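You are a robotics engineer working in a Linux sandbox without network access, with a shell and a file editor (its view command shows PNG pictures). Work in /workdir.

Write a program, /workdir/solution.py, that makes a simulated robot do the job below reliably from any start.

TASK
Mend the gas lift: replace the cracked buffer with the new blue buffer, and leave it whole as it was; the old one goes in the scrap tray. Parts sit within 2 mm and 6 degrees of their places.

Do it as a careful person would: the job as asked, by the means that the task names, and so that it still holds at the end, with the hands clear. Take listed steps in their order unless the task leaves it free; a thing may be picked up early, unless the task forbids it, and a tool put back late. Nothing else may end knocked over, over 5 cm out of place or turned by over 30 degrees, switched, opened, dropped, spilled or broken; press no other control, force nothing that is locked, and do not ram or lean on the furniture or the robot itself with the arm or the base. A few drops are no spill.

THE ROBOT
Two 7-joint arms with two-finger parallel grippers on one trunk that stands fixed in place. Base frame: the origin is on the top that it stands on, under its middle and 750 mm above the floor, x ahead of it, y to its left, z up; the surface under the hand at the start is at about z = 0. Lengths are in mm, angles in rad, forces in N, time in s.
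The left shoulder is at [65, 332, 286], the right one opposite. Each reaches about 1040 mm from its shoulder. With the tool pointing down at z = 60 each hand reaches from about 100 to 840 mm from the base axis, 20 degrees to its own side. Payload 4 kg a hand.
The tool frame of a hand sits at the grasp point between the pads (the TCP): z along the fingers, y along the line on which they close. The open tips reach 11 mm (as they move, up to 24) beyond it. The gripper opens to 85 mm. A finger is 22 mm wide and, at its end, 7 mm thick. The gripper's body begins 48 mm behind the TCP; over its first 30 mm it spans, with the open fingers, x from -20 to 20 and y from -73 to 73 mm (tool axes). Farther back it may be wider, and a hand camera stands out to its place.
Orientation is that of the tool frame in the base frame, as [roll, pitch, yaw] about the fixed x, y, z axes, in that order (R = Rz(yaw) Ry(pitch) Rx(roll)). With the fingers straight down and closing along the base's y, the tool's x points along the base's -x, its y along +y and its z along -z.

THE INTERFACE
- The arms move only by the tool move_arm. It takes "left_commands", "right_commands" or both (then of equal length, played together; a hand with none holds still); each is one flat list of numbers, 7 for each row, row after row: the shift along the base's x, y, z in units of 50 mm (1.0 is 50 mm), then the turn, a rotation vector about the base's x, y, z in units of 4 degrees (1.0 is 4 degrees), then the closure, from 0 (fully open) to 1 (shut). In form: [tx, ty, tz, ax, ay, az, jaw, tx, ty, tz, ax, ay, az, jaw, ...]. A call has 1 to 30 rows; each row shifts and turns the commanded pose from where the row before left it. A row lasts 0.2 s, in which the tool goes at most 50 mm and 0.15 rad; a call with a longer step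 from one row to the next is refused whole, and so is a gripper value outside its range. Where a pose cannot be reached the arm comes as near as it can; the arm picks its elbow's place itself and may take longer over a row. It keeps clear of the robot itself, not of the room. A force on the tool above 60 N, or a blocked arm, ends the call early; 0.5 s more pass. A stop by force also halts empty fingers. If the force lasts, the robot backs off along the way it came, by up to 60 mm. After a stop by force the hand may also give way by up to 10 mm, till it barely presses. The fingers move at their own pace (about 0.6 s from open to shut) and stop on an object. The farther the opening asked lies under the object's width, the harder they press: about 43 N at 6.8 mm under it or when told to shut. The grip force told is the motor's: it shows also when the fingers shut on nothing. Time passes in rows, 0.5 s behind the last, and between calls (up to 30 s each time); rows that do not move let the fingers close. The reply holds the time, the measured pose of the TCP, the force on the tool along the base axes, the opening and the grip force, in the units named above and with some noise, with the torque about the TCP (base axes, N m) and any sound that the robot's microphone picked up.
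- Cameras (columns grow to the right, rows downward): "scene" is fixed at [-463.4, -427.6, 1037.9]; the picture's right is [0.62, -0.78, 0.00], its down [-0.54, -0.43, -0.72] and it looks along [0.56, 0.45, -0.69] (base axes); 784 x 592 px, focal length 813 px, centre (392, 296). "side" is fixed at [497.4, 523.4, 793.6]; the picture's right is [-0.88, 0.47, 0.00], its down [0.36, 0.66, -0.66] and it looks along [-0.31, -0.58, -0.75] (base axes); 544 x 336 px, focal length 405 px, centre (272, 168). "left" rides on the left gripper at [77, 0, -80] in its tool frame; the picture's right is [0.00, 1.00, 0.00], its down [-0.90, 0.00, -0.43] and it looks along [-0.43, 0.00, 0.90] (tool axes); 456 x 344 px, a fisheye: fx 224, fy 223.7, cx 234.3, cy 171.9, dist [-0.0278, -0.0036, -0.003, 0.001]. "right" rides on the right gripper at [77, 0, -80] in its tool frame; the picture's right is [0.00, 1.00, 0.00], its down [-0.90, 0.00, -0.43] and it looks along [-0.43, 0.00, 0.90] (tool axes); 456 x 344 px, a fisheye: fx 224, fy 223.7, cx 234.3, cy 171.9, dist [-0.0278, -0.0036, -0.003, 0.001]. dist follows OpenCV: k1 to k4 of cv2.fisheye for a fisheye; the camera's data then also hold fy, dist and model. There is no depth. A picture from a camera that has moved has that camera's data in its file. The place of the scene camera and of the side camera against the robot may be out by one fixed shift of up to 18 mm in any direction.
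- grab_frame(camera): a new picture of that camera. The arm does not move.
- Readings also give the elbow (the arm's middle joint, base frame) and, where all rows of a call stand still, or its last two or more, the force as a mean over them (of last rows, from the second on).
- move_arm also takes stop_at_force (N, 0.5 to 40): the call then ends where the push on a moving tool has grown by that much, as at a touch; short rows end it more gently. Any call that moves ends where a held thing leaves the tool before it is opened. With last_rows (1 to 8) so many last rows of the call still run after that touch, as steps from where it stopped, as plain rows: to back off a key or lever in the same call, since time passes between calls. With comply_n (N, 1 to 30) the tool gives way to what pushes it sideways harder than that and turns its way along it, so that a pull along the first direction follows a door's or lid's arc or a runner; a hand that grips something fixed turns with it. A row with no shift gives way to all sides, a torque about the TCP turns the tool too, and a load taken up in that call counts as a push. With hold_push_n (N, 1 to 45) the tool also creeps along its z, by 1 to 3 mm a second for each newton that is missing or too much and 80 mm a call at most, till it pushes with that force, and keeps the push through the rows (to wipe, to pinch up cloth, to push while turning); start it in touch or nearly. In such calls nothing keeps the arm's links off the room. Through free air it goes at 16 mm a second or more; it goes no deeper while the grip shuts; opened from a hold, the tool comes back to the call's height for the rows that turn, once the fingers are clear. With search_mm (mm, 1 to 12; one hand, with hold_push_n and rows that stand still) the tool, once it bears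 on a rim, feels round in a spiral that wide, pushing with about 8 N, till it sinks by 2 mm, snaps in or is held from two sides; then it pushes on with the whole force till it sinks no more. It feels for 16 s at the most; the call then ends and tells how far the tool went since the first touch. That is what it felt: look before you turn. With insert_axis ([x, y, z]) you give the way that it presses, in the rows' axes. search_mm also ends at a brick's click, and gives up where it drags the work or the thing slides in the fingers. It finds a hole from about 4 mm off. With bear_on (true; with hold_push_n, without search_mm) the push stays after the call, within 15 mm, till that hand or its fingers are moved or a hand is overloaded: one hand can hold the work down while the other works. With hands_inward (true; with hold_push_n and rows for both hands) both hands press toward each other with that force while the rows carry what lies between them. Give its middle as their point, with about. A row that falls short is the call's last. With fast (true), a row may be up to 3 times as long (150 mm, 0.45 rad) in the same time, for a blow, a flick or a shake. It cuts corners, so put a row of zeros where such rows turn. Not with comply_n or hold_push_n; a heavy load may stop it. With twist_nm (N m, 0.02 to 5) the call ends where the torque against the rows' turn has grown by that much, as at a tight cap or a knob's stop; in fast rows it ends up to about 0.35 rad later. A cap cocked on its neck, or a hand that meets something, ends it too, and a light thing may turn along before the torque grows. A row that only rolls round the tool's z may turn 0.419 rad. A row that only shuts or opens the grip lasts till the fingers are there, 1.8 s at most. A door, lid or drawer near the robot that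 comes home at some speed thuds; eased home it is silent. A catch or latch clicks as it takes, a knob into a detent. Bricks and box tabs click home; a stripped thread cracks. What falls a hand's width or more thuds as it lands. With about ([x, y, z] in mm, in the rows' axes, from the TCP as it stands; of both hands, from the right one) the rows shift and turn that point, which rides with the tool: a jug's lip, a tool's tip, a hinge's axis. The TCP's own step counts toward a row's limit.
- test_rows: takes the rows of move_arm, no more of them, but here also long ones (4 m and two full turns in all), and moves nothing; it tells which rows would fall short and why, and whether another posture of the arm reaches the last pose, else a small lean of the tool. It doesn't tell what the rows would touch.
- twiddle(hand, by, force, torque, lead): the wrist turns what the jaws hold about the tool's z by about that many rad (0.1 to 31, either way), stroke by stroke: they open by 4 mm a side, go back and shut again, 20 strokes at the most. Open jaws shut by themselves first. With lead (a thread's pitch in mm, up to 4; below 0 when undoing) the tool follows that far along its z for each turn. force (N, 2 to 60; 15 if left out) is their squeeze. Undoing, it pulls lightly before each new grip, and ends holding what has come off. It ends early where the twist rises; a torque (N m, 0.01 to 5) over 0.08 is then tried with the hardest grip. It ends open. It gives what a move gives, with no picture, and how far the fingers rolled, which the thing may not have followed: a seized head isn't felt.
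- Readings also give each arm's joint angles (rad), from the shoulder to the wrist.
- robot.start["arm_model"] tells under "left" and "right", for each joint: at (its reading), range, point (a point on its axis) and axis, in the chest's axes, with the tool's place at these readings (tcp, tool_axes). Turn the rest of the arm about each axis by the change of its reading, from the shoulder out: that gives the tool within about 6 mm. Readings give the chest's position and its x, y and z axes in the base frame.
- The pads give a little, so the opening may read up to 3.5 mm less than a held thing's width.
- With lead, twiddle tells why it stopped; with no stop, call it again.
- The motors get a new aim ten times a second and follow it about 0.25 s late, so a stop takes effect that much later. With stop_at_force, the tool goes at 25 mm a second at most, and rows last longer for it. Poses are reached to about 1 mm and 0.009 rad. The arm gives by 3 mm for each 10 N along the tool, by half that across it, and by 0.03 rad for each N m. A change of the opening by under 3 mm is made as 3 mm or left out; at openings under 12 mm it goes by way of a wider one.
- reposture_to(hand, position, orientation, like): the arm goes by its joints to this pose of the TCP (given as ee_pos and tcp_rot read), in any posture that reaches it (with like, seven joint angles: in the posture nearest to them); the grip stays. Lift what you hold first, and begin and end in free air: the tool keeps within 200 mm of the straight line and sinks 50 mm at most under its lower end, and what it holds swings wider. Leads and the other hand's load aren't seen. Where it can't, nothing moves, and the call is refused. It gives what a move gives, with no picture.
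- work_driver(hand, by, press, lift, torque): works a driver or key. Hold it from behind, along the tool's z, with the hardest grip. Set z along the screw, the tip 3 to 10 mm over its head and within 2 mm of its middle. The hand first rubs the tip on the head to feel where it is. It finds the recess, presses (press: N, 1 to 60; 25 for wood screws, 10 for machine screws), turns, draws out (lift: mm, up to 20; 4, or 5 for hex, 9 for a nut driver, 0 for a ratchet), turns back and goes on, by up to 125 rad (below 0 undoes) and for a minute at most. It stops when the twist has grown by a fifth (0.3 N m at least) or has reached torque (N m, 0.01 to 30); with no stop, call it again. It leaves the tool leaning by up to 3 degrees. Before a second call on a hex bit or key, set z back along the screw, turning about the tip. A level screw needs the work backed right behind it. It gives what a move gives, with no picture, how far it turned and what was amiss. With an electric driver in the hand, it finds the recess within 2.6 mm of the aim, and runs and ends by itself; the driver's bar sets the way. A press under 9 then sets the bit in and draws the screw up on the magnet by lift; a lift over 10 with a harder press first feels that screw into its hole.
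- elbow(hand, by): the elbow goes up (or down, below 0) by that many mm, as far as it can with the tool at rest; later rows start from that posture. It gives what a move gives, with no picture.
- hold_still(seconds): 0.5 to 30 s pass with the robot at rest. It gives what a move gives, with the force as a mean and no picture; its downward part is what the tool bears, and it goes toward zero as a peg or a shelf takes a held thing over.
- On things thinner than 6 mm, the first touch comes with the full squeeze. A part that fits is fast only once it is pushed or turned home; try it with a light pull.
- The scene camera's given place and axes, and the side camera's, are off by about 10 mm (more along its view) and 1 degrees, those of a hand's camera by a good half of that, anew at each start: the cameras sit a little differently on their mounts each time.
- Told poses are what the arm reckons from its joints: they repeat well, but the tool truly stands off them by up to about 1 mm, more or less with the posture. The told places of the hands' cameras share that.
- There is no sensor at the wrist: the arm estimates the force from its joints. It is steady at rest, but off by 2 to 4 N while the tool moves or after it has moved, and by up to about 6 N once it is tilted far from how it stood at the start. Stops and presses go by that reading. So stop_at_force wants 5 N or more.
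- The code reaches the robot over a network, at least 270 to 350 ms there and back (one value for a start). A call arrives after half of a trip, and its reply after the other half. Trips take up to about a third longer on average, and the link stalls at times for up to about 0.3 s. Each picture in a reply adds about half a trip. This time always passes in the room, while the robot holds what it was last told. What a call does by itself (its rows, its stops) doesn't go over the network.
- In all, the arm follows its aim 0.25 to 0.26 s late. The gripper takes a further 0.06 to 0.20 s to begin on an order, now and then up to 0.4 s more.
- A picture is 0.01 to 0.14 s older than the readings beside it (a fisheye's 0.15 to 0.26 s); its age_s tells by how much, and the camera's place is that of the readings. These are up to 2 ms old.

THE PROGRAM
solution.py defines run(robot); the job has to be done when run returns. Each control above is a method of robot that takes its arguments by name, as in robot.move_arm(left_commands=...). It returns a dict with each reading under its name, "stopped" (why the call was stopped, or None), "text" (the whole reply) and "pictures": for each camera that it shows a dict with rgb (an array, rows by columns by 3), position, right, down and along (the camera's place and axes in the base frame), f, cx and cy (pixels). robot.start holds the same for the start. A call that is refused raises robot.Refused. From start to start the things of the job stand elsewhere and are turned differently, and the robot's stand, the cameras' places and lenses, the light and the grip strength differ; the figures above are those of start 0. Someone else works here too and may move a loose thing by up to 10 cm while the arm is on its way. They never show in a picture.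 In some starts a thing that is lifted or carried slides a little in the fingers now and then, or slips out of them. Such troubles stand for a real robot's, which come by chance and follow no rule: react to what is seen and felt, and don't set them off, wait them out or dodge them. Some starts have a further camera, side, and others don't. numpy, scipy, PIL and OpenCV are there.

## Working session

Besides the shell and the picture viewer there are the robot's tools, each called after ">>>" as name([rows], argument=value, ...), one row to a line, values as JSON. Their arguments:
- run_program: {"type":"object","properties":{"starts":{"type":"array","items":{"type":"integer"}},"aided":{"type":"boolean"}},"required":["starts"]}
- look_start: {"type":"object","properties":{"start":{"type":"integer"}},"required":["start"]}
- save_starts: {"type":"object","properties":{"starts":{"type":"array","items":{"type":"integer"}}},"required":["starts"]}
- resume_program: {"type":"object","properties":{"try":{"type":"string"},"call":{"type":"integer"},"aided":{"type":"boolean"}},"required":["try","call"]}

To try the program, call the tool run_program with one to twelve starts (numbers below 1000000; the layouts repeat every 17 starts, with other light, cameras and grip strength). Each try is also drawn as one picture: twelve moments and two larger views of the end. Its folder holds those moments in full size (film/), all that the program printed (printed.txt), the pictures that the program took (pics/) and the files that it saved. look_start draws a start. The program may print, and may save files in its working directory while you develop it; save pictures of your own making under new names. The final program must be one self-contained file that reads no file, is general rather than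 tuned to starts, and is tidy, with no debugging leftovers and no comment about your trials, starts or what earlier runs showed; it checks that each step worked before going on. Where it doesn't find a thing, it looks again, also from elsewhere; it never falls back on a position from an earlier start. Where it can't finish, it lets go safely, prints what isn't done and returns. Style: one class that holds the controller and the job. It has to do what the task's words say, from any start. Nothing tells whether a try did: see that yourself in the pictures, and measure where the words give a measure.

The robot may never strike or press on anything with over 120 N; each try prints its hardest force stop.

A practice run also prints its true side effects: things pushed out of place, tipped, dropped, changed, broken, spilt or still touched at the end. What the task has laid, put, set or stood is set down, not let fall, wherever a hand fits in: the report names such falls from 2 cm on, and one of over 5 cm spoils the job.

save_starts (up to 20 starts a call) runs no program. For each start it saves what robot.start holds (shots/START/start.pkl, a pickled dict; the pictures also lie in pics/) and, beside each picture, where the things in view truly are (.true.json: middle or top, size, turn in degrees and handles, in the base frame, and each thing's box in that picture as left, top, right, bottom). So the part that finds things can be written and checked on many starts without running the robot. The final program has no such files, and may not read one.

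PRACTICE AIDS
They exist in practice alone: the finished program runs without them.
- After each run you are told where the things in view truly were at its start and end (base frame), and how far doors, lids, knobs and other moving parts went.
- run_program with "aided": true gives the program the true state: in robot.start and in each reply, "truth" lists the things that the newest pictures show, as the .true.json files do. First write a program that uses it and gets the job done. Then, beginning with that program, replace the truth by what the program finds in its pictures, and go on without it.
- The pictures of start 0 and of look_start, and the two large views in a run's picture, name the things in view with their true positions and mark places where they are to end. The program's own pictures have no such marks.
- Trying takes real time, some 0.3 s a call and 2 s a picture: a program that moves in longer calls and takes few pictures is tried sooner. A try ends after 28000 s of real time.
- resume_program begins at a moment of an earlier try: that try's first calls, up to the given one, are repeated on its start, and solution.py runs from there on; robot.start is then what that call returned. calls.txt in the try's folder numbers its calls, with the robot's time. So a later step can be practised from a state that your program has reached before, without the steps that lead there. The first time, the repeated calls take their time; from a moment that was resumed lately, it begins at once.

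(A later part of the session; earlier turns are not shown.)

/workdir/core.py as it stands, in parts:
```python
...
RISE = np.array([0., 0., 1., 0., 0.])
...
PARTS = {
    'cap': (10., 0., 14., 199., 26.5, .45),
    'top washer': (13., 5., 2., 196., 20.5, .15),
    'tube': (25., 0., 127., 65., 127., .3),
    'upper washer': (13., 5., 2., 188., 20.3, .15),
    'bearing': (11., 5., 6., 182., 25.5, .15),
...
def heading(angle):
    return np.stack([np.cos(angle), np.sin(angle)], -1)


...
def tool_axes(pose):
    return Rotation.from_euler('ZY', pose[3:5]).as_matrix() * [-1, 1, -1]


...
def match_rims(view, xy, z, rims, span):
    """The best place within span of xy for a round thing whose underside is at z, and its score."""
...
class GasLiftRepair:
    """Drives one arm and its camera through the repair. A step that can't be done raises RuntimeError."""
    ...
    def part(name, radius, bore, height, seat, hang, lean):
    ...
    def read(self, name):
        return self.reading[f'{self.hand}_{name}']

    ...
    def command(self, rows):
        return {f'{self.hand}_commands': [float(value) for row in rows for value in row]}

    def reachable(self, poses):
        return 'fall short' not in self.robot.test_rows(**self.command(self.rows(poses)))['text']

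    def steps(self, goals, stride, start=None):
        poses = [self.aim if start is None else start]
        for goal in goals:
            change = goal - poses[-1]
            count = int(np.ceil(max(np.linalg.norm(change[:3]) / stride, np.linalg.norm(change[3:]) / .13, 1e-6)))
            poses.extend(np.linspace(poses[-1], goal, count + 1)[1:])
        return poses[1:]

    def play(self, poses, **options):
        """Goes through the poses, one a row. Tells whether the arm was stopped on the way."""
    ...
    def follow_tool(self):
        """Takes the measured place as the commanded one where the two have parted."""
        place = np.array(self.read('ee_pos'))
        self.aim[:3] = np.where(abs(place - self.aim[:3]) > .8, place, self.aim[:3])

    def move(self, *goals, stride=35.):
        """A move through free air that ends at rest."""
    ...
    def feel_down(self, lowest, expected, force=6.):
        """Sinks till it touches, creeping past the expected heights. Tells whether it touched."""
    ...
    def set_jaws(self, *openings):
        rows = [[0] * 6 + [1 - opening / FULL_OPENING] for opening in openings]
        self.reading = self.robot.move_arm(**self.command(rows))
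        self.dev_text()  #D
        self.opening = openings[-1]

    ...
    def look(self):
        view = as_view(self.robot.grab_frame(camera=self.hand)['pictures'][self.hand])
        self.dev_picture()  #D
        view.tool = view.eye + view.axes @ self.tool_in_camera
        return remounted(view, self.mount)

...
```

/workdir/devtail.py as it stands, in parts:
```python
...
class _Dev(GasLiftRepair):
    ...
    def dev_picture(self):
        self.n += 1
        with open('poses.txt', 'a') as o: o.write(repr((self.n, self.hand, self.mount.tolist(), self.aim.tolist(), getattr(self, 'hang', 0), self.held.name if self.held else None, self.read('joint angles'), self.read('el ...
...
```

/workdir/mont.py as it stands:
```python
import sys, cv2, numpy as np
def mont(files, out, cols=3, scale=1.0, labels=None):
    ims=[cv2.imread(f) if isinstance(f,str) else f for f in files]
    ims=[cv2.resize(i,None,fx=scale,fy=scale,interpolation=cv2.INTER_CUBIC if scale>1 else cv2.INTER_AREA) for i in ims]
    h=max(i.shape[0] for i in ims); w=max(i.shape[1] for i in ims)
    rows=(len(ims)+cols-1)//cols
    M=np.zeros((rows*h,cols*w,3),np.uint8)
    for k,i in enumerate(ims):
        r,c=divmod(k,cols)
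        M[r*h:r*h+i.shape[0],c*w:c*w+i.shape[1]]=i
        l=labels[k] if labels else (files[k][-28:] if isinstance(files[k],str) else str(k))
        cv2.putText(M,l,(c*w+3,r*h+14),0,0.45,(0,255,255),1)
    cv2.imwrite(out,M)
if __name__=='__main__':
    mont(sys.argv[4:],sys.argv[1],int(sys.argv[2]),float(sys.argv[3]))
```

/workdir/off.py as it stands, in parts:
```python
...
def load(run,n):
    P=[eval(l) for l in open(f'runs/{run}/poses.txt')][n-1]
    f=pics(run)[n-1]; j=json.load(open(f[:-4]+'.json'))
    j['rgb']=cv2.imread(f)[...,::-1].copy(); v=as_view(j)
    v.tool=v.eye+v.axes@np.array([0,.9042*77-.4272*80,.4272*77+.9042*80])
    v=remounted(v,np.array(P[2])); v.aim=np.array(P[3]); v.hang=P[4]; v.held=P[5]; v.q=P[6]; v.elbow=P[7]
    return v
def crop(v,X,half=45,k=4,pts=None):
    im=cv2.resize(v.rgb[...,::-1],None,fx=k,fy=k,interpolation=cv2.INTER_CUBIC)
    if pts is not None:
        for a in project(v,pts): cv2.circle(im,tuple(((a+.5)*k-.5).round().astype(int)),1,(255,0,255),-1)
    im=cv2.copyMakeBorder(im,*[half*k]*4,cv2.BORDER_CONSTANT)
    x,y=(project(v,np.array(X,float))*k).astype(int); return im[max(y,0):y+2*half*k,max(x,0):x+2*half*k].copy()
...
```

View /workdir/v/a.png

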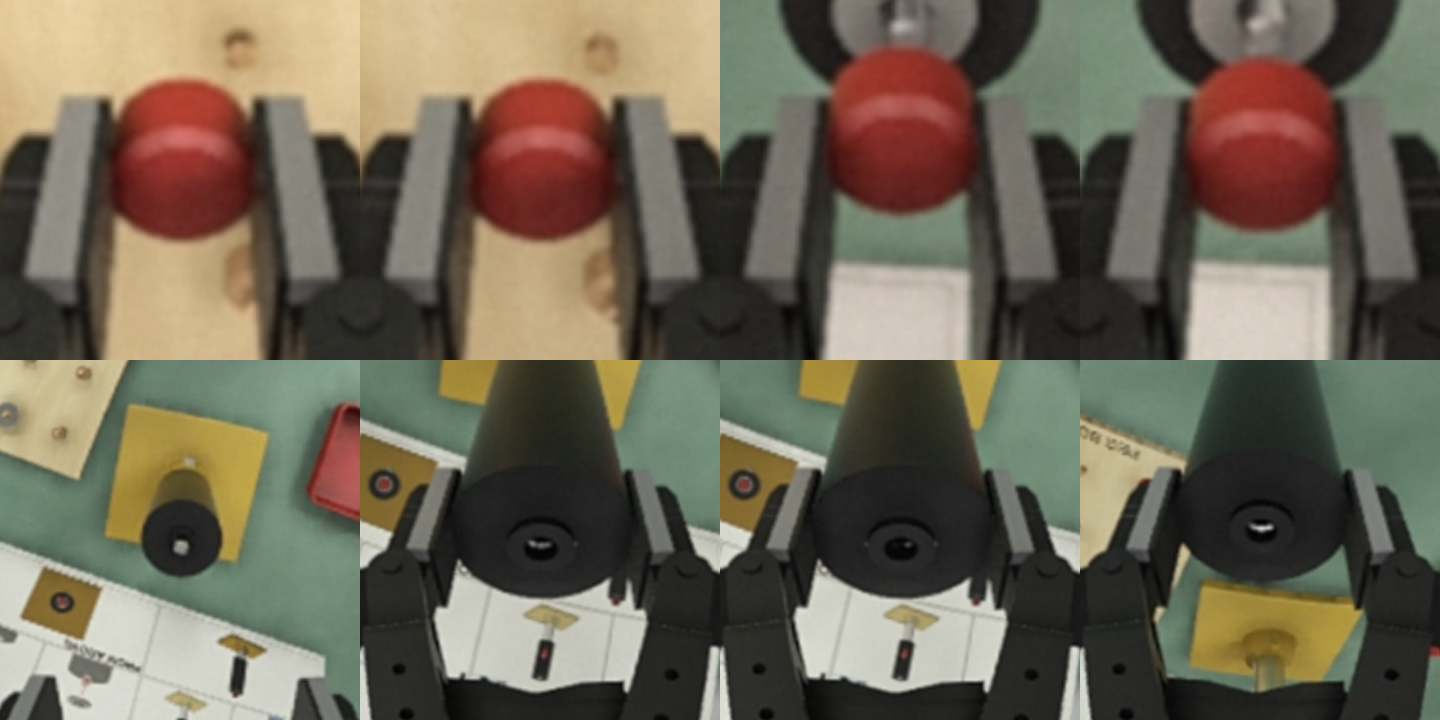

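```bash
cd /workdir && for r in 009_start4 010_start4 011_start4 012_start4 013_start18; do echo "=== $r"; awk '/^def run/,0' runs/$r/solution.py | cut -c1-190; tail -12 runs/$r/printed.txt | cut -c1-150; done; sed -n 28,31p runs/008_start4/calls.txt | cut -c1-200
```

```text
=== 009_start4
def run(robot):
    d=Dev(robot); h='right'; d.show=lambda *a:None
    c=d.pose(h)[0][:2]; c=np.array([388.7,-167.])
    def chk(t):
        d.snap(h,'x'); print(t,d.last['time_s'],d.last['stopped'],[(x['name'][:6],x['centre'],x['tilt']) for x in d.seen if ('washer' in x['name'] or 'bear' in x['name']) and x['centre'][2]>
    d.go(h,[*c,250]); chk('start')
    def shake(v,n=3,**k):
        v=np.array(v)/50; rows=[]
        for i in range(n): rows+=[[*v,0,0,0,1],[0]*6+[1],[*-v,0,0,0,1],[0]*6+[1]]
        d.rows(h,rows,**k); chk(('shake',v*50,k))
    shake([0,0,10]); shake([0,0,25]); shake([0,0,49]); shake([0,0,25],fast=True); shake([0,0,60],fast=True)
    d.rows(h,[[0,0,0,0,0,5,1],[0,0,0,0,0,-5,1]]*4); chk('twist')
    shake([0,9,0]);
    shake([0,13,0]);
    for i in range(5):
        for k in range(4): d.still(h,30)
        chk('wait')
('shake', array([ 0.,  0., 25.]), {}) 61.3 None [('thrust', [389.0, -167.0, 248.0], 0)]
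('shake', array([ 0.,  0., 49.]), {}) 65.0 None [('thrust', [389.0, -167.0, 247.0], 0)]
('shake', array([ 0.,  0., 25.]), {'fast': True}) 68.9 None [('thrust', [389.0, -167.0, 248.0], 0)]
('shake', array([ 0.,  0., 60.]), {'fast': True}) 72.7 None [('thrust', [389.0, -167.0, 248.0], 1)]
twist 75.7 None [('thrust', [389.0, -167.0, 248.0], 0)]
('shake', array([0., 9., 0.]), {}) 79.5 None [('thrust', [389.0, -167.0, 248.0], 1)]
('shake', array([ 0., 13.,  0.]), {}) 83.3 None [('thrust', [389.0, -167.0, 247.0], 1)]
wait 207.2 None []
wait 331.2 None []
wait 455.1 None []
wait 579.1 None []
wait 703.0 None []
=== 010_start4
def run(robot):
    d=Dev(robot); h='right'; d.show=lambda *a:None
    c=np.array([388.7,-167.])
    n=[0]
    def chk(t):
        d.go(h,[*c,222],step=10); n[0]+=1
        d.snap(h,'x%d'%n[0]); print(t,d.last['time_s'],d.last['stopped'],[(x['name'][:6],x['centre'],x['tilt']) for x in d.seen if ('washer' in x['name'] or 'bear' in x['name']) and x['centr
    def wig(z,a):
        d.go(h,[*c,z],step=5)
        F=[]
        for v in ([a,0],[-a,0],[0,a],[0,-a],[0,0]):
            d.go(h,[*(c+v),z],step=2); F.append(d.last[h+'_force'][:2])
        chk(('wig',z,a,F))
    d.go(h,[*c,196],step=0.2); chk('slow')
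    wig(204,2.5)
    wig(211.5,5)
    d.go(h,[*c,191],step=40); chk('reseat')
    d.go(h,[*c,189],step=40,fast=True); d.rows(h,[[0,0,0,0,0,3,1]]*4+[[0,0,0,0,0,-3,1]]*4);  chk('twist seated')
    for i in range(20):
        d.go(h,[*c,204],step=5); d.still(h,10); chk('wait')
        if not any('washer' in x['name'] and x['centre'][2]>200 for x in d.seen): break
    d.go(h,[*c,191],step=10); d.still(h,2); chk('again')
    d.go(h,[*c,380],step=15); d.go(h,[*(c+[0,-60]),380]); d.snap(h,'b'); d.tr('washer','bear','stand')
wait 147.1 None [('thrust', [390.0, -168.0, 220.0], 0)]
wait 161.4 None [('thrust', [390.0, -168.0, 220.0], 0)]
wait 175.9 None [('thrust', [390.0, -167.0, 220.0], 0)]
wait 190.2 None [('thrust', [390.0, -168.0, 220.0], 0)]
wait 204.4 None [('thrust', [390.0, -168.0, 221.0], 0)]
wait 218.8 None [('thrust', [390.0, -168.0, 220.0], 0)]
wait 233.2 None [('thrust', [390.0, -168.0, 221.0], 0)]
wait 247.5 None [('thrust', [390.0, -168.0, 221.0], 0)]
wait 261.8 None [('thrust', [390.0, -168.0, 220.0], 0)]
wait 276.0 None []
again 282.7 None []
   T [('gas lift stand', [390.0, -167.0, 105.0], 0), ('thrust washer', [389.0, -167.0, 189.0], 0), ('thrust washer', [485.0, -265.0, 19.0], 0)]
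=== 011_start4
def run(robot):
    d=Dev(robot); h='right'; d.show=lambda *a:None
    c=np.array([388.7,-167.]); q=np.array([300.,-330.])
    def chk(t):
        d.snap(h,'x'); print(t,d.last['time_s'],(d.last['stopped'] or '')[:40],'heard' in d.last['text'],[(x['centre'],x['tilt']) for x in d.seen if ('washer' in x['name']) and x['centre'][0
    d.go(h,[*c,350],step=20); d.go(h,[*q,350]); d.go(h,[*q,135]); chk('there')
    d.go(h,[*q,120],step=1,stop_at_force=5); z=d.pose(h)[0][2]; d.grip(h,0.25); d.still(h,3); chk('released'); d.grip(h,1)
    for up,step,k in ((10,5,{}),(20,30,{}),(45,49,{}),(100,140,{'fast':True})):
        d.go(h,[*q,z+up]); d.go(h,[*q,z-3],step=step,**k); chk(('knock',up))
there 58.9  False [([390.0, -167.0, 181.0], 0), ([300.0, -330.0, 133.0], 0)]
released 67.5  False [([390.0, -167.0, 181.0], 0)]
('knock', 10) 73.3  False [([390.0, -167.0, 181.0], 0)]
('knock', 20) 75.9  False [([390.0, -167.0, 181.0], 0)]
('knock', 45) 78.8  False [([390.0, -167.0, 181.0], 0)]
('knock', 100) 82.2  False [([390.0, -167.0, 181.0], 0)]
=== 012_start4
def run(robot):
    d=Dev(robot); h='right'; d.show=lambda *a:None
    c=d.pose(h)[0][:2]
    def chk(t):
        d.go(h,[*c,222],step=10)
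        d.snap(h,'x'+t); print(t,d.last['time_s'],d.last['stopped'],[(x['name'][:6],x['centre'],x['tilt']) for x in d.seen if ('washer' in x['name'] or 'bear' in x['name']) and x['centre'][2
    chk('first')
    d.go(h,[*c,196]); d.go(h,[*c,185],step=1,stop_at_force=5); d.grip(h,0.25); d.still(h,3); d.grip(h,1); chk('released')
    d.go(h,[*c,197]); d.grip(h,0.25); d.still(h,3); d.go(h,[*c,192]); d.grip(h,1); chk('dropped')
    d.go(h,[*c,380],step=15); d.go(h,[*(c+[0,-60]),380]); d.snap(h,'b'); d.tr('washer','bear','stand')
first 53.9 None [('thrust', [389.0, -167.0, 219.0], 0)]
released 67.6 None [('thrust', [389.0, -167.0, 219.0], 0)]
dropped 78.9 None [('thrust', [389.0, -167.0, 219.0], 0)]
   T [('gas lift stand', [389.0, -167.0, 105.0], 0), ('thrust washer', [389.0, -167.0, 181.0], 0), ('ball bearing', [389.0, -168.0, 185.0], 0), ('thru
=== 013_start18
def run(robot):
    d=Dev(robot); h='right'; d.show=lambda *a:None
    c=d.pose(h)[0][:2]
    def chk(t):
        d.go(h,[*c,222],step=10)
        d.snap(h,'x'+t); print(t,d.last['time_s'],d.last['stopped'],[(x['name'][:6],x['centre'],x['tilt']) for x in d.seen if ('washer' in x['name'] or 'bear' in x['name']) and x['centre'][2
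    chk('first')
    d.go(h,[*c,196]); d.go(h,[*c,185],step=1,stop_at_force=5); d.grip(h,0.25); d.still(h,3); d.grip(h,1); chk('released')
    d.go(h,[*c,197]); d.grip(h,0.25); d.still(h,3); d.go(h,[*c,192]); d.grip(h,1); chk('dropped')
    d.go(h,[*c,380],step=15); d.go(h,[*(c+[0,-60]),380]); d.snap(h,'b'); d.tr('washer','bear','stand')
first 54.2 None [('thrust', [327.0, -81.0, 218.0], 0)]
released 66.4 None [('thrust', [326.0, -81.0, 219.0], 0)]
dropped 77.4 None [('thrust', [326.0, -81.0, 219.0], 0)]
   T [('gas lift stand', [327.0, -82.0, 105.0], 0), ('thrust washer', [326.0, -82.0, 181.0], 0), ('ball bearing', [326.0, -82.0, 185.0], 0), ('thrust 
28 48.8 s move_arm
29 50.3 s move_arm
30 52.2 s move_arm
31 54.9 s move_arm
```

```bash
cd /workdir && cat p1.py; tail -32 runs/020_start4/calls.txt | tr '\n' ';'; tail -8 runs/020_start4/poses.txt | cut -c1-330
```

```text
def resume(robot, hand, opening):
    j=_Dev(robot); j.hand=hand; j.opening=opening
    A=Rotation.from_euler('xyz',j.read('tcp_rot')).as_matrix()*[-1,1,-1]
    y,p,r=Rotation.from_matrix(A).as_euler('ZYX'); j.aim=np.r_[j.read('ee_pos'),y,p]
    return j
def run(robot):
    j=resume(robot,'right',15); a=j.aim.copy(); print(a)
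    for dx,dy in [(0,0),(.8,0),(1.6,0),(2.4,0),(-.8,0),(-1.6,0),(-2.4,0),(0,.8),(0,1.6),(0,-.8),(0,-1.6),(0,0)]:
        j.move(j.aim+(a[2]+12-j.aim[2])*RISE,stride=6); j.move(a+[dx,dy,12,0,0])
        t=j.feel_down(a[2]-9,[a[2],a[2]-7])
        print(dx,dy,t,np.array(j.read('ee_pos'))-a[:3],j.read('force'),j.read('width'))
    t=j.feel_down(a[2]-55,[a[2]-45,a[2]-3],15); print(t,np.array(j.read('ee_pos'))-a[:3],j.read('force'))
83 175.9 s move_arm;84 201.7 s hold_still;85 204.2 s move_arm;86 204.5 s grab_frame;87 209.8 s move_arm;88 210.1 s test_rows;89 214.6 s move_arm;90 214.9 s grab_frame;91 216.2 s move_arm;92 218.4 s move_arm;93 218.8 s grab_frame;94 221.4 s move_arm;95 221.8 s test_rows;96 223.4 s move_arm;97 223.7 s grab_frame;98 225.0 s move_arm;99 227.3 s move_arm;100 227.7 s grab_frame;101 230.3 s move_arm;102 230.7 s test_rows;103 232.3 s move_arm;104 232.6 s grab_frame;105 233.8 s move_arm;106 236.1 s move_arm;107 236.5 s grab_frame;108 239.1 s move_arm;109 239.4 s test_rows;110 241.1 s move_arm;111 241.4 s grab_frame;112 242.7 s move_arm;113 244.9 s move_arm;114 245.3 s grab_frame;(19, 'right', [2.9114574482634534, -1.41786021884741, -8.916025412991125, 0.00551011893757349, 0.010963993998335905, -0.0058121039612380795], [288.3, -425.8, 163.6, 1.201592653589797, 0.0], np.float64(127.0), 'tube', [-1.538, 0.534, -1.546, 2.29, 0.677, 0.956, -2.381], [55.0, -539.2, 650.9])
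(20, 'right', [2.9114574482634534, -1.41786021884741, -8.916025412991125, 0.00551011893757349, 0.010963993998335905, -0.0058121039612380795], [290.66435891902574, -424.8086517224466, 136.1, 1.201592653589797, 0.0], np.float64(127.0), 'tube', [-1.422, 0.55, -1.403, 2.335, 0.752, 0.859, -2.443], [80.9, -544.0, 648.0])
(21, 'right', [2.9114574482634534, -1.41786021884741, -8.916025412991125, 0.00551011893757349, 0.010963993998335905, -0.0058121039612380795], [289.4409648589114, -426.8008835572829, 165.0, 1.201592653589797, 0.0], np.float64(127.0), 'tube', [-1.543, 0.52, -1.534, 2.283, 0.66, 0.951, -2.353], [53.9, -533.9, 654.1])
(22, 'right', [2.9114574482634534, -1.41786021884741, -8.916025412991125, 0.00551011893757349, 0.010963993998335905, -0.0058121039612380795], [292.7, -424.07150810404755, 136.1, 1.201592653589797, 0.0], np.float64(127.0), 'tube', [-1.41, 0.536, -1.382, 2.332, 0.738, 0.846, -2.428], [83.0, -539.2, 650.8])
(23, 'right', [2.9114574482634534, -1.41786021884741, -8.916025412991125, 0.00551011893757349, 0.010963993998335905, -0.0058121039612380795], [289.4409648589114, -426.8008835572829, 165.0, 1.201592653589797, 0.0], np.float64(127.0), 'tube', [-1.543, 0.503, -1.522, 2.283, 0.642, 0.937, -2.332], [53.9, -527.0, 658.0])
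(24, 'right', [2.9114574482634534, -1.41786021884741, -8.916025412991125, 0.00551011893757349, 0.010963993998335905, -0.0058121039612380795], [291.6781929143839, -423.3959414875785, 136.0, 1.201592653589797, 0.0], np.float64(127.0), 'tube', [-1.403, 0.52, -1.363, 2.334, 0.721, 0.833, -2.407], [83.1, -532.0, 654.0])
(25, 'right', [2.9114574482634534, -1.41786021884741, -8.916025412991125, 0.00551011893757349, 0.010963993998335905, -0.0058121039612380795], [289.4409648589114, -426.8008835572829, 165.0, 1.201592653589797, 0.0], np.float64(127.0), 'tube', [-1.545, 0.485, -1.506, 2.283, 0.625, 0.925, -2.306], [54.2, -520.9, 661.0])
(26, 'right', [2.9114574482634534, -1.41786021884741, -8.916025412991125, 0.00551011893757349, 0.010963993998335905, -0.0058121039612380795], [291.42764384665315, -424.0813922434563, 135.9, 1.201592653589797, 0.0], np.float64(127.0), 'tube', [-1.401, 0.51, -1.351, 2.334, 0.71, 0.822, -2.391], [83.1, -529.0, 656.0])
```

```bash
cd /workdir && cat > pbase.py <<'E'
def resume(robot, hand, opening, mount=None):
    j=_Dev(robot); j.hand=hand; j.opening=opening
    j.axes=Rotation.from_euler('xyz',j.read('tcp_rot')).as_matrix()
    y,p,r=Rotation.from_matrix(j.axes*[-1,1,-1]).as_euler('ZYX'); j.aim=np.r_[j.read('ee_pos'),y,p]
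    j.tool_in_camera=np.array([0,.9042*77-.4272*80,.4272*77+.9042*80])
    if mount is not None: j.mount=np.array(mount)
    return j
def truth(j,*names):
    r=j.robot.grab_frame(camera=j.hand); j.dev_picture()
    return [(t['name'],t.get('centre'),t.get('tilt')) for t in r.get('truth',[]) if any(n in t['name'] for n in names)]
def heard(j):
    return [l for l in j.reading['text'].split('\n') if 'heard' in l or 'stopped' in l]
E
cat > p2.py <<'E'
def run(robot):
    j=resume(robot,'right',43,[2.9114574482634534, -1.41786021884741, -8.916025412991125, 0.00551011893757349, 0.010963993998335905, -0.0058121039612380795])
    a=j.aim.copy(); print(a, truth(j,'washer','tube','column'))
    j.reading=robot.hold_still(seconds=2); print('held',heard(j),truth(j,'washer'))
    j.set_jaws(*[53]*3); print('rel',heard(j),truth(j,'washer'))
    j.set_jaws(*[70]*5); print('rel',heard(j),truth(j,'washer','tube'))
    j.move(a-9*RISE); j.set_jaws(*np.repeat([56,52.5,49,43],[2,2,3,4])); print(j.read('width'))
    b=j.aim.copy(); j.move(b+15*RISE,stride=5); j.move(b+[20,-95,15,0,0]); j.feel_down(b[2]-5,[b[2]]); j.set_jaws(*[53]*3,*[70]*3)
    j.move(j.aim+60*RISE); j.opening=37
    j.move(a+[0,0,50,0,0]); j.move(np.r_[a[:2],60,a[3:]])
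    print(truth(j,'washer','tube'))
    w=j.parts['upper washer']
    for mode,up in (('feel',.5),('feel',0),('push',0),('feel',1.2),('dead',0)):
        v=j.look(); xy,s=match_rims(v,j.aim[:2],0,w.rims,12); print(mode,up,'xy',xy,s)
        j.move(np.r_[xy,34,a[3:]]); j.set_jaws(*[32]*3)
        if mode=='dead': j.move(np.r_[xy,24.6,a[3:]],stride=3)
        else: print(' touch',j.feel_down(18,[24]),j.read('ee_pos'),j.read('force'))
        if up: j.play([j.aim+up*RISE]*2)
        rows=np.repeat([28.5,25,19],[2,3,4])
        if mode=='push':
            j.reading=robot.move_arm(**j.command([[0]*6+[1-o/85] for o in rows]),hold_push_n=6); j.opening=19; j.aim[:3]=j.read('ee_pos')
        else: j.set_jaws(*rows)
        print(' grip',j.read('width'),j.read('ee_pos'),j.read('force'))
        z=j.aim[2]; j.play(j.steps([j.aim+12*RISE],1)+[j.aim+12*RISE]*2); print(' up',j.read('width'),heard(j),truth(j,'washer'))
        j.feel_down(z-2,[z]); j.set_jaws(*[29]*3,*[37]*3); j.move(np.r_[xy,60,a[3:]])
E
cat > build.py <<'E'
import sys
src=open('core.py').read()
if sys.argv[1:]==['final']:
    out=''.join(l for l in src.splitlines(True) if not l.rstrip().endswith('#D'))
else:
    out=src+open('devtail.py').read()+(open('pbase.py').read()+open(sys.argv[1]).read() if sys.argv[1:] else '')
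compile(out,'solution.py','exec'); open('solution.py','w').write(out)
E
python3 build.py p2.py
```

```text
(no output)
```

>>> resume_program(try="020_start4", call=92, aided=true)

```text
start 4: the program ran to its end; ended at 367 s after 69 calls; force stops 0; side effects: none; picture: runs/021_start4/film.png
truly, at the start (base frame, mm): gas lift stand middle [389.0, -167.0, 105.0], turned -33.0 degrees; blue buffer middle [472.0, -416.0, 18.0], turned -71.0 degrees; outer tube middle [389.0, -167.0, 130.0], turned -33.0 degrees; thrust washer middle [389.0, -167.0, 197.0], turned -33.0 degrees; retaining cap middle [389.0, -167.0, 206.0], turned -33.0 degrees; scrap top [203.0, -123.0, 4.0], turned -38.0 degrees; gas lift leaflet middle [525.0, 16.0, 133.0], turned -43.0 degrees; peg board middle [484.0, -350.0, 13.0], turned -45.0 degrees
truly, at the end (base frame, mm): gas lift stand middle [389.0, -167.0, 105.0], turned -33.0 degrees; blue buffer middle [472.0, -416.0, 18.0], turned -71.0 degrees; thrust washer middle [390.0, -168.0, 181.0], turned -36.0 degrees; ball bearing middle [390.0, -168.0, 185.0], turned -36.0 degrees; thrust washer middle [290.0, -425.0, 1.0], turned -36.0 degrees; outer tube middle [312.0, -520.0, 66.0], turned -36.0 degrees; thrust washer middle [527.0, -308.0, 19.0], turned -36.0 degrees; retaining cap middle [401.0, -362.0, 16.0], turned -35.0 degrees; cracked buffer middle [390.0, -168.0, 171.0], turned -36.0 degrees; scrap top [203.0, -123.0, 4.0], turned -38.0 degrees; peg board middle [484.0, -350.0, 13.0], turned -45.0 degrees; scrap tray middle [203.0, -123.0, 15.0], turned -38.0 degrees
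[ 291.1 -425.2  136.1    1.2    0. ] [('outer tube', [291.0, -425.0, 66.0], 0), ('thrust washer', [527.0, -308.0, 19.0], 0)]
held [] [('thrust washer', [527.0, -308.0, 19.0], 0)]
rel ['heard: thud'] [('thrust washer', [527.0, -308.0, 19.0], 0)]
rel [] [('outer tube', [292.0, -425.0, 66.0], 0), ('thrust washer', [527.0, -308.0, 19.0], 0)]
48.4
[('thrust washer', [290.0, -426.0, 1.0], 0), ('outer tube', [312.0, -520.0, 66.0], 0), ('thrust washer', [527.0, -308.0, 19.0], 0)]
feel 0.5 xy [ 290.35 -424.45] 0.39888525
 touch True [290.7, -424.7, 23.6] [0.1, 0.6, 2.7]
 grip 18.9 [290.8, -424.6, 26.0] [0.2, 1.5, 7.1]
 up 19.2 [] [('thrust washer', [290.0, -426.0, 1.0], 0), ('thrust washer', [527.0, -308.0, 19.0], 0)]
feel 0 xy [ 290.9  -424.45] 0.44468358
 touch True [291.3, -424.0, 23.5] [-1.6, 0.9, 1.6]
 grip 18.9 [291.4, -423.9, 26.1] [-0.6, 1.0, 10.4]
 up 19.2 [] [('thrust washer', [291.0, -426.0, 1.0], 0), ('thrust washer', [527.0, -308.0, 19.0], 0)]
push 0 xy [ 290.9  -424.45] 0.41833097
 touch True [291.3, -424.2, 23.3] [-0.4, 0.6, 0.2]
 grip 18.5 [291.6, -423.9, 26.2] [-0.3, 0.8, 3.5]
 up 18.5 [] [('thrust washer', [290.0, -425.0, 1.0], 0), ('thrust washer', [527.0, -308.0, 19.0], 0)]
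feel 1.2 xy [ 290.7  -424.45] 0.42214814
 touch True [290.4, -424.6, 23.5] [0.3, 1.6, 1.4]
 grip 19.2 [290.4, -424.4, 26.0] [0.2, 1.4, 6.1]
 up 19.2 [] [('thrust washer', [290.0, -425.0, 1.0], 0), ('thrust washer', [527.0, -308.0, 19.0], 0)]
dead 0 xy [ 290.5  -424.05] 0.39948934
 grip 19.6 [290.4, -424.2, 26.1] [-1.0, 0.7, 6.5]
 up 19.2 [] [('thrust washer', [290.0, -425.0, 1.0], 0), ('thrust washer', [527.0, -308.0, 19.0], 0)]
```

```bash
cd /workdir
sed -n 108,122p runs/021_start4/calls.txt | tr '\n' ';'; head -3 runs/021_start4/calls.txt; wc -l runs/021_start4/calls.txt
```

```text
108 247.6 s move_arm;109 247.9 s grab_frame;110 248.4 s grab_frame;111 250.3 s move_arm;112 251.9 s move_arm;113 254.6 s move_arm;114 255.8 s move_arm;115 263.4 s move_arm;116 267.0 s move_arm;117 267.4 s grab_frame;118 269.6 s move_arm;119 272.3 s move_arm;120 274.0 s move_arm;121 274.4 s grab_frame;122 276.2 s move_arm;1 0.7 s test_rows
2 5.0 s move_arm
3 5.4 s test_rows
161 runs/021_start4/calls.txt
```

```bash
cd /workdir && cat > p3.py <<'E'
def run(robot):
    j=resume(robot,'right',37,[2.9114574482634534, -1.41786021884741, -8.916025412991125, 0.00551011893757349, 0.010963993998335905, -0.0058121039612380795])
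    a=j.aim.copy(); print(a)
    w=j.parts['upper washer']; xy=a[:2]
    for lean,push,last in ((0,20,24.5),(0,35,19),(.2,0,24.5),(.45,0,24.5),(.45,15,24.5),(-.45,0,24.5),(.8,0,24.5),(.8,0,19),(1.0,0,19)):
        j.move(np.r_[xy,60,a[3],0]); v=j.look(); xy,s=match_rims(v,xy,0,w.rims,12); print('lean',lean,push,last,'xy',xy,round(float(s),2))
        A=tool_axes(np.r_[0,0,0,a[3],lean]); corner=A@[11*np.sign(-A[2,0]) if lean else 0,0,24]
        side=0 if not lean else 3*np.sign(lean)*heading(a[3])
        p=np.r_[np.r_[xy+side,0]-corner,a[3],lean]
        j.opening=32
        if not j.reachable(j.steps([p+25*RISE,p],30)): print('unreach'); continue
        j.move(p+25*RISE); t=j.feel_down(p[2]-4,[p[2]]); print(' touch',t,np.array(j.read('ee_pos'))-p[:3],j.read('force'))
        rows=np.repeat([28.5,24.5,last],[2,3,4])
        if push:
            j.reading=robot.move_arm(**j.command([[0]*6+[1-32/85]]*12),hold_push_n=push,insert_axis=[0,0,-1]) if 0 else j.reading
            j.play([j.aim-push*.3*RISE]*3); print(' pressed',j.read('force'))
        j.set_jaws(*rows)
        print(' grip',j.read('width'),j.read('finger_force'),np.array(j.read('ee_pos'))-p[:3],j.read('force'))
        j.play(j.steps([p+12*RISE],1)+[p+12*RISE]*2); print(' up',j.read('width'),heard(j),truth(j,'washer')[:1])
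        j.feel_down(p[2]-2,[p[2]]); j.set_jaws(*[29]*3,*[37]*3); j.move(p+25*RISE)
E
python3 build.py p3.py
```

```text
(no output)
```

>>> resume_program(try="021_start4", call=109, aided=true)

```text
start 4: the program crashed; ended at 272 s after 12 calls; force stops 0; side effects: none; picture: runs/022_start4/film.png
truly, at the start (base frame, mm): gas lift stand middle [389.0, -167.0, 105.0], turned -33.0 degrees; blue buffer middle [472.0, -416.0, 18.0], turned -71.0 degrees; outer tube middle [389.0, -167.0, 130.0], turned -33.0 degrees; thrust washer middle [389.0, -167.0, 197.0], turned -33.0 degrees; retaining cap middle [389.0, -167.0, 206.0], turned -33.0 degrees; scrap top [203.0, -123.0, 4.0], turned -38.0 degrees; gas lift leaflet middle [525.0, 16.0, 133.0], turned -43.0 degrees; peg board middle [484.0, -350.0, 13.0], turned -45.0 degrees
truly, at the end (base frame, mm): gas lift stand middle [389.0, -167.0, 105.0], turned -33.0 degrees; blue buffer middle [472.0, -416.0, 18.0], turned -71.0 degrees; thrust washer middle [390.0, -168.0, 181.0], turned -36.0 degrees; ball bearing middle [390.0, -168.0, 185.0], turned -36.0 degrees; thrust washer middle [292.0, -426.0, 1.0], turned -35.0 degrees; outer tube middle [312.0, -520.0, 66.0], turned -36.0 degrees; thrust washer middle [527.0, -308.0, 19.0], turned -36.0 degrees; retaining cap middle [401.0, -362.0, 16.0], turned -35.0 degrees; cracked buffer middle [390.0, -168.0, 171.0], turned -36.0 degrees; scrap top [203.0, -123.0, 4.0], turned -38.0 degrees; peg board middle [484.0, -350.0, 13.0], turned -45.0 degrees; scrap tray middle [203.0, -123.0, 15.0], turned -38.0 degrees
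[ 291.4 -425.5   60.5    1.2   -0. ]
lean 0 20 24.5 xy [ 290.65 -424.55] 0.42
 touch True [-0.05  0.85 -0.7 ] [-1.0, 1.5, 0.9]
 pressed [-1.6, 0.7, 21.7]
 grip 22.0 0.1 [1.25 0.35 1.6 ] [-0.9, 1.5, 6.8]
 up 24.8 [] [('thrust washer', [390.0, -168.0, 181.0], 0)]
Traceback (most recent call last):
  File "solution.py", line 902, in run
    j.feel_down(p[2]-2,[p[2]]); j.set_jaws(*[29]*3,*[37]*3); j.move(p+25*RISE)
                                                             ~~~~~~^^^^^^^^^^^
  File "solution.py", line 349, in move
    raise RuntimeError('the arm did not get to where it was sent')
RuntimeError: the arm did not get to where it was sent
```

```bash
cd /workdir && cat > p3.py <<'E'
def run(robot):
    j=resume(robot,'right',37,[2.9114574482634534, -1.41786021884741, -8.916025412991125, 0.00551011893757349, 0.010963993998335905, -0.0058121039612380795])
    a=j.aim.copy()
    w=j.parts['upper washer']; xy=a[:2]
    def go(p):
        j.play(j.steps([p],30)+[p]*3); j.follow_tool()
        if np.linalg.norm(j.aim-p)>1: j.play([p]*3); j.follow_tool()
    for lean,push,last in ((0,20,24.5),(0,30,19),(.2,0,24.5),(.45,0,24.5),(.45,15,24.5),(-.45,0,24.5),(.8,0,24.5),(.8,0,19),(1.0,0,19)):
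        go(np.r_[xy,60,a[3],0]); v=j.look(); xy,s=match_rims(v,xy,0,w.rims,12); print('lean',lean,push,last,'xy',xy,round(float(s),2))
        A=tool_axes(np.r_[0,0,0,a[3],lean]); corner=A@[11*np.sign(-A[2,0]) if lean else 0,0,24]
        side=0 if not lean else 3*np.sign(lean)*heading(a[3])
        p=np.r_[np.r_[xy+side,0]-corner,a[3],lean]
        j.opening=32
        if not j.reachable(j.steps([p+25*RISE,p],30)): print('unreach'); continue
        go(p+25*RISE); t=j.feel_down(p[2]-4,[p[2]]); print(' touch',t,np.array(j.read('ee_pos'))-p[:3],j.read('force'))
        rows=np.repeat([28.5,24.5,last],[2,3,4])
        if push:
            j.play([j.aim-push*.3*RISE]*3); print(' pressed',j.read('force'))
        j.set_jaws(*rows)
        print(' grip',j.read('width'),j.read('finger_force'),np.array(j.read('ee_pos'))-p[:3],j.read('force'),[l for l in j.reading['text'].split('\n') if not l.startswith(('left','right','chest','time'))])
        j.play(j.steps([p+12*RISE],1)+[p+12*RISE]*2); j.follow_tool(); print(' up',j.read('width'),j.read('finger_force'),j.aim-p,heard(j),[t[1:] for t in truth(j,'washer') if t[1][1]<-380])
        j.feel_down(p[2]-2,[p[2]]); j.set_jaws(*[29]*3,*[37]*3); go(p+25*RISE)
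E
python3 build.py p3.py
```

```text
(no output)
```

>>> resume_program(try="021_start4", call=109, aided=true)

```text
start 4: the program crashed; ended at 448 s after 98 calls; force stops 0; side effects: gl cylinder is still touched; picture: runs/023_start4/film.png
truly, at the start (base frame, mm): gas lift stand middle [389.0, -167.0, 105.0], turned -33.0 degrees; blue buffer middle [472.0, -416.0, 18.0], turned -71.0 degrees; outer tube middle [389.0, -167.0, 130.0], turned -33.0 degrees; thrust washer middle [389.0, -167.0, 197.0], turned -33.0 degrees; retaining cap middle [389.0, -167.0, 206.0], turned -33.0 degrees; scrap top [203.0, -123.0, 4.0], turned -38.0 degrees; gas lift leaflet middle [525.0, 16.0, 133.0], turned -43.0 degrees; peg board middle [484.0, -350.0, 13.0], turned -45.0 degrees
truly, at the end (base frame, mm): gas lift stand middle [390.0, -167.0, 105.0], turned -33.0 degrees; blue buffer middle [472.0, -416.0, 18.0], turned -71.0 degrees; thrust washer middle [390.0, -167.0, 181.0], turned -36.0 degrees; ball bearing middle [390.0, -167.0, 185.0], turned -36.0 degrees; thrust washer middle [287.0, -431.0, 1.0], turned -34.0 degrees; outer tube middle [312.0, -520.0, 66.0], turned -36.0 degrees; thrust washer middle [527.0, -308.0, 19.0], turned -36.0 degrees; retaining cap middle [401.0, -362.0, 16.0], turned -35.0 degrees; cracked buffer middle [390.0, -167.0, 171.0], turned -36.0 degrees; scrap top [203.0, -123.0, 4.0], turned -38.0 degrees; peg board middle [484.0, -350.0, 13.0], turned -45.0 degrees; scrap tray middle [203.0, -123.0, 15.0], turned -38.0 degrees
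right hand): the held thing left the tool; the commanded pose is now the measured one'] [([289.0, -425.0, 1.0], 0)]
lean 0.2 0 24.5 xy [ 289.45 -424.1 ] 0.39
 touch True [ 0.35 -0.69 -0.51] [-0.4, 1.3, 1.5]
 grip 25.2 3.1 [ 0.45 -0.59 -0.01] [-0.5, 0.2, 0.5] []
 up 25.2 2.9 [ 0.  0. 12.  0.  0.] [] [([289.0, -425.0, 13.0], 0)]
lean 0.45 0 24.5 xy [ 290.  -423.9] 0.4
 touch True [ 0.21  0.21 -0.5 ] [-0.8, 2.0, -0.2]
 grip 24.8 0.1 [ 0.01  0.31 -0.1 ] [-0.9, 1.6, 1.3] []
 up 24.8 0.1 [ 0.  0. 12.  0.  0.] [] [([290.0, -425.0, 1.0], 0)]
lean 0.45 15 24.5 xy [ 290.2 -424.1] 0.38
 touch True [ 0.61  0.11 -0.7 ] [-1.1, 2.5, 1.1]
 pressed [-0.9, 2.5, 12.9]
 grip 24.8 2.0 [ 0.01  0.71 -0.4 ] [-0.7, 2.7, 16.7] []
 up 24.4 0.1 [ 0.81  0.   12.    0.    0.  ] [] [([290.0, -425.0, 1.0], 0)]
lean -0.45 0 24.5 xy [ 290.75 -425.05] 0.43
 touch True [-0.06  0.64 -0.5 ] [0.2, -0.5, 0.6]
 grip 24.8 1.8 [-0.06  0.34  0.  ] [0.9, 1.0, 1.4] []
 up 24.8 2.0 [ 0.  0. 12.  0.  0.] [] [([290.0, -426.0, 13.0], 0)]
lean 0.8 0 24.5 xy [ 290.   -425.05] 0.36
 touch True [-0.37  0.56 -0.61] [-1.1, 3.2, 1.0]
 grip 24.1 0.0 [-0.67  0.46 -0.21] [-0.3, 2.7, 0.7] []
 up 24.1 0.1 [ 0.  0. 12.  0.  0.] [] [([289.0, -426.0, 1.0], 0)]
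lean 0.8 0 19 xy [ 289.05 -424.85] 0.39
 touch True [ 0.28  0.76 -0.51] [-1.5, 2.7, 0.8]
 grip 18.9 0.0 [-0.02  0.96 -0.01] [-1.3, 2.2, 0.7] []
 up 18.9 0.1 [ 0.  0. 12.  0.  0.] [] [([287.0, -431.0, 1.0], 0)]
lean 1.0 0 19 xy [ 287.  -430.5] 0.33
Traceback (most recent call last):
  File "solution.py", line 897, in run
    go(p+25*RISE); t=j.feel_down(p[2]-4,[p[2]]); print(' touch',t,np.array(j.read('ee_pos'))-p[:3],j.read('force'))
    ~~^^^^^^^^^^^
  File "solution.py", line 889, in go
    if np.linalg.norm(j.aim-p)>1: j.play([p]*3); j.follow_tool()
                                  ~~~~~~^^^^^^^
  File "solution.py", line 325, in play
    self.reading = self.robot.move_arm(**self.command(self.rows(chunk)), **options)
                   ~~~~~~~~~~~~~~~~~~~^^^^^^^^^^^^^^^^^^^^^^^^^^^^^^^^^^^^^^^^^^^^^
Refused: row 1 steps farther than a row can; nothing moved
```

```bash
cd /workdir && head -14 runs/023_start4/printed.txt | cut -c1-330; ls runs | tail -3
```

```text
lean 0 20 24.5 xy [ 290.55 -424.45] 0.42
 touch True [ 0.05  0.35 -0.5 ] [-0.8, 2.4, 0.7]
 pressed [-1.9, 1.6, 20.8]
 grip 22.4 0.1 [-0.45  1.05  1.4 ] [-0.5, 1.2, 7.3] ['stopped in row 4 (right hand): the held thing left the tool; the commanded pose is now the measured one']
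 up 25.2 0.1 [ 0.    1.25 18.2   0.    0.  ] [] [([289.0, -425.0, 1.0], 0)]
lean 0 30 19 xy [ 290.  -424.1] 0.39
 touch True [-0.1 -0.2 -0.6] [-0.7, 0.8, 1.4]
 pressed [-3.0, -0.5, 36.0]
 grip 17.2 6.9 [-0.9  0.6  1.7] [-3.5, 1.6, 40.5] []
 up 18.9 0.0 [0.  0.  3.2 0.  0. ] ['stopped in row 14 (right hand): the held thing left the tool; the commanded pose is now the measured one'] [([289.0, -425.0, 1.0], 0)]
lean 0.2 0 24.5 xy [ 289.45 -424.1 ] 0.39
 touch True [ 0.35 -0.69 -0.51] [-0.4, 1.3, 1.5]
 grip 25.2 3.1 [ 0.45 -0.59 -0.01] [-0.5, 0.2, 0.5] []
 up 25.2 2.9 [ 0.  0. 12.  0.  0.] [] [([289.0, -425.0, 13.0], 0)]
021_start4
022_start4
023_start4
```

```bash
cd /workdir
cat > p3.py <<'E'
def run(robot):
    j=resume(robot,'right',37,[2.9114574482634534, -1.41786021884741, -8.916025412991125, 0.00551011893757349, 0.010963993998335905, -0.0058121039612380795])
    a=j.aim.copy()
    w=j.parts['upper washer']; xy=a[:2]
    def go(p):
        j.play(j.steps([p],30)+[p]*3); j.follow_tool()
    for lean,up,last,dy in ((0,0,25,0),(0,0,24,0),(0,0,23,0),(0,0,22,0),(0,.8,24,0),(0,1.4,24,0),(0,0,24,1.5),(0,-.8,24,0),(.12,0,24,0),(.12,0,23,0),(.12,.8,24,0),(.12,0,24,1.5),(-.12,0,24,0),(-.2,0,23,0),(.2,0,22,0),(.2,.8,24,0)):
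        go(np.r_[xy,55,a[3],0]); v=j.look(); xy,s=match_rims(v,xy,0,w.rims,12)
        A=tool_axes(np.r_[0,0,0,a[3],lean]); corner=A@[11*np.sign(-A[2,0]) if lean else 0,0,24]
        side=3*np.sign(lean)*heading(a[3])+dy*heading(a[3]+np.pi/2)
        p=np.r_[np.r_[xy+side,0]-corner,a[3],lean]
        j.opening=last+7
        go(p+8*RISE); t=j.feel_down(p[2]-4,[p[2]],8); z=j.read('ee_pos')[2]-p[2]
        if up: j.play([j.aim+up*RISE]*2)
        j.set_jaws(*np.repeat([last+3.5,last],[2,4]))
        g=(j.read('width'),j.read('finger_force'),round(j.read('ee_pos')[2]-p[2],1),j.read('force')[2],bool(j.reading['stopped']))
        j.follow_tool(); j.play(j.steps([p+12*RISE],3)+[p+12*RISE]*2); j.follow_tool()
        print((lean,up,last,dy),'touch %.1f'%z,g,'up',j.read('width'),j.read('finger_force'),[t[1:] for t in truth(j,'washer') if t[1][1]<-380])
        go(p+1.5*RISE); j.set_jaws(*[29]*3,*[37]*2)
E
python3 build.py p3.py
```

```text
(no output)
```

>>> resume_program(try="021_start4", call=109, aided=true)

```text
start 4: the program ran to its end; ended at 507 s after 149 calls; force stops 0; side effects: none; picture: runs/024_start4/film.png
truly, at the start (base frame, mm): gas lift stand middle [389.0, -167.0, 105.0], turned -33.0 degrees; blue buffer middle [472.0, -416.0, 18.0], turned -71.0 degrees; outer tube middle [389.0, -167.0, 130.0], turned -33.0 degrees; thrust washer middle [389.0, -167.0, 197.0], turned -33.0 degrees; retaining cap middle [389.0, -167.0, 206.0], turned -33.0 degrees; scrap top [203.0, -123.0, 4.0], turned -38.0 degrees; gas lift leaflet middle [525.0, 16.0, 133.0], turned -43.0 degrees; peg board middle [484.0, -350.0, 13.0], turned -45.0 degrees
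truly, at the end (base frame, mm): gas lift stand middle [389.0, -167.0, 105.0], turned -33.0 degrees; blue buffer middle [472.0, -416.0, 18.0], turned -71.0 degrees; thrust washer middle [390.0, -168.0, 181.0], turned -36.0 degrees; ball bearing middle [390.0, -168.0, 185.0], turned -36.0 degrees; thrust washer middle [286.0, -423.0, 1.0], turned -34.0 degrees; outer tube middle [312.0, -520.0, 66.0], turned -36.0 degrees; thrust washer middle [527.0, -308.0, 19.0], turned -36.0 degrees; retaining cap middle [401.0, -362.0, 16.0], turned -35.0 degrees; cracked buffer middle [390.0, -168.0, 171.0], turned -36.0 degrees; scrap top [203.0, -123.0, 4.0], turned -38.0 degrees; peg board middle [484.0, -350.0, 13.0], turned -45.0 degrees; scrap tray middle [203.0, -123.0, 15.0], turned -38.0 degrees
(0, 0, 25, 0) touch -0.5 (25.2, 0.5, np.float64(0.0), 0.8, False) up 25.2 0.2 [([290.0, -425.0, 1.0], 0)]
(0, 0, 24, 0) touch -0.5 (24.1, 0.0, np.float64(1.2), 4.0, False) up 24.1 0.1 [([290.0, -425.0, 1.0], 0)]
(0, 0, 23, 0) touch -0.3 (22.0, 0.3, np.float64(1.8), 6.1, False) up 22.0 0.0 [([290.0, -425.0, 1.0], 0)]
(0, 0, 22, 0) touch -0.5 (21.2, 1.8, np.float64(1.9), 9.1, False) up 21.2 0.0 [([290.0, -425.0, 1.0], 0)]
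(0, 0.8, 24, 0) touch -0.5 (24.1, 0.3, np.float64(1.0), 1.5, False) up 24.1 0.1 [([290.0, -425.0, 1.0], 0)]
(0, 1.4, 24, 0) touch -0.4 (24.1, 0.0, np.float64(1.0), 0.2, False) up 24.1 0.1 [([290.0, -425.0, 1.0], 0)]
(0, 0, 24, 1.5) touch -0.5 (23.1, 0.5, np.float64(1.6), 7.6, False) up 23.1 0.0 [([289.0, -425.0, 1.0], 0)]
(0, -0.8, 24, 0) touch -0.7 (23.7, 0.7, np.float64(1.5), 9.6, False) up 23.1 0.1 [([289.0, -424.0, 1.0], 0)]
(0.12, 0, 24, 0) touch -0.7 (25.2, 1.9, np.float64(-0.3), 1.7, False) up 25.2 2.8 [([289.0, -424.0, 13.0], 0)]
(0.12, 0, 23, 0) touch -0.5 (24.8, 16.7, np.float64(-0.1), 3.5, False) up 24.8 16.6 [([288.0, -423.0, 13.0], 0)]
(0.12, 0.8, 24, 0) touch -0.5 (24.8, 3.4, np.float64(-0.0), 0.1, False) up 24.1 0.1 [([288.0, -423.0, 1.0], 0)]
(0.12, 0, 24, 1.5) touch -0.7 (25.2, 2.9, np.float64(-0.1), 1.1, False) up 25.2 2.9 [([287.0, -423.0, 13.0], 0)]
(-0.12, 0, 24, 0) touch -0.5 (25.2, 4.2, np.float64(-0.1), 1.7, False) up 25.2 4.4 [([287.0, -423.0, 13.0], 0)]
(-0.2, 0, 23, 0) touch -0.6 (24.8, 16.1, np.float64(-0.1), 2.9, False) up 24.8 16.0 [([287.0, -422.0, 13.0], 0)]
(0.2, 0, 22, 0) touch -0.4 (24.8, 18.4, np.float64(-0.1), -0.4, False) up 24.8 18.8 [([287.0, -423.0, 13.0], 0)]
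(0.2, 0.8, 24, 0) touch -0.5 (24.8, 2.3, np.float64(0.5), -0.3, False) up 24.1 0.0 [([287.0, -423.0, 1.0], 0)]
```

```bash
cd /workdir
cat > v/a.py <<'E'
import sys; sys.path.insert(0,'/workdir')
from off import *
P={n:GasLiftRepair.part(n,*s) for n,s in PARTS.items()}
ims=[]
rod=np.array([296.85,-300.8])
for n in (9,14,17,56,59,62,65,69,72,75,78,81,84,91):
    v=load('020_start12',n); out=[]
    for name,p in P.items():
        if name=='new buffer': continue
        xy,s=match_rims(v,rod,p.seat,p.rims,2.25); out.append('%s %.2f'%(name[:7],s))
    print(n,' | '.join(out))
    ims.append(crop(v,np.r_[rod,190],40,2))
cv2.imwrite('v/a.png',np.vstack([np.hstack(ims[:7]),np.hstack(ims[7:])]))
E
python3 v/a.py
```

```text
9 cap 0.49 | top was 0.31 | tube 0.64 | upper w 0.24 | bearing 0.15 | lower w 0.09 | cracked 0.08
14 cap 0.28 | top was 0.62 | tube 0.62 | upper w 0.50 | bearing 0.24 | lower w 0.04 | cracked 0.04
17 cap 0.14 | top was 0.20 | tube 0.64 | upper w 0.16 | bearing 0.13 | lower w 0.06 | cracked 0.08
56 cap 0.02 | top was 0.32 | tube 0.03 | upper w 0.37 | bearing 0.22 | lower w 0.33 | cracked 0.13
59 cap 0.04 | top was 0.15 | tube 0.02 | upper w 0.18 | bearing 0.28 | lower w 0.22 | cracked 0.19
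62 cap 0.03 | top was 0.07 | tube 0.03 | upper w 0.31 | bearing 0.29 | lower w 0.39 | cracked 0.24
65 cap 0.08 | top was 0.01 | tube 0.07 | upper w 0.05 | bearing 0.16 | lower w 0.13 | cracked 0.35
69 cap 0.03 | top was 0.04 | tube 0.03 | upper w 0.05 | bearing 0.30 | lower w 0.27 | cracked 0.39
72 cap 0.03 | top was 0.06 | tube 0.03 | upper w 0.30 | bearing 0.23 | lower w 0.36 | cracked 0.20
75 cap 0.02 | top was 0.12 | tube 0.03 | upper w 0.23 | bearing 0.26 | lower w 0.30 | cracked 0.22
78 cap 0.05 | top was 0.31 | tube 0.03 | upper w 0.38 | bearing 0.21 | lower w 0.35 | cracked 0.15
81 cap 0.15 | top was 0.22 | tube 0.65 | upper w 0.19 | bearing 0.14 | lower w 0.05 | cracked 0.04
84 cap 0.28 | top was 0.61 | tube 0.64 | upper w 0.54 | bearing 0.23 | lower w 0.04 | cracked 0.04
91 cap 0.50 | top was 0.31 | tube 0.65 | upper w 0.24 | bearing 0.15 | lower w 0.08 | cracked 0.07
```

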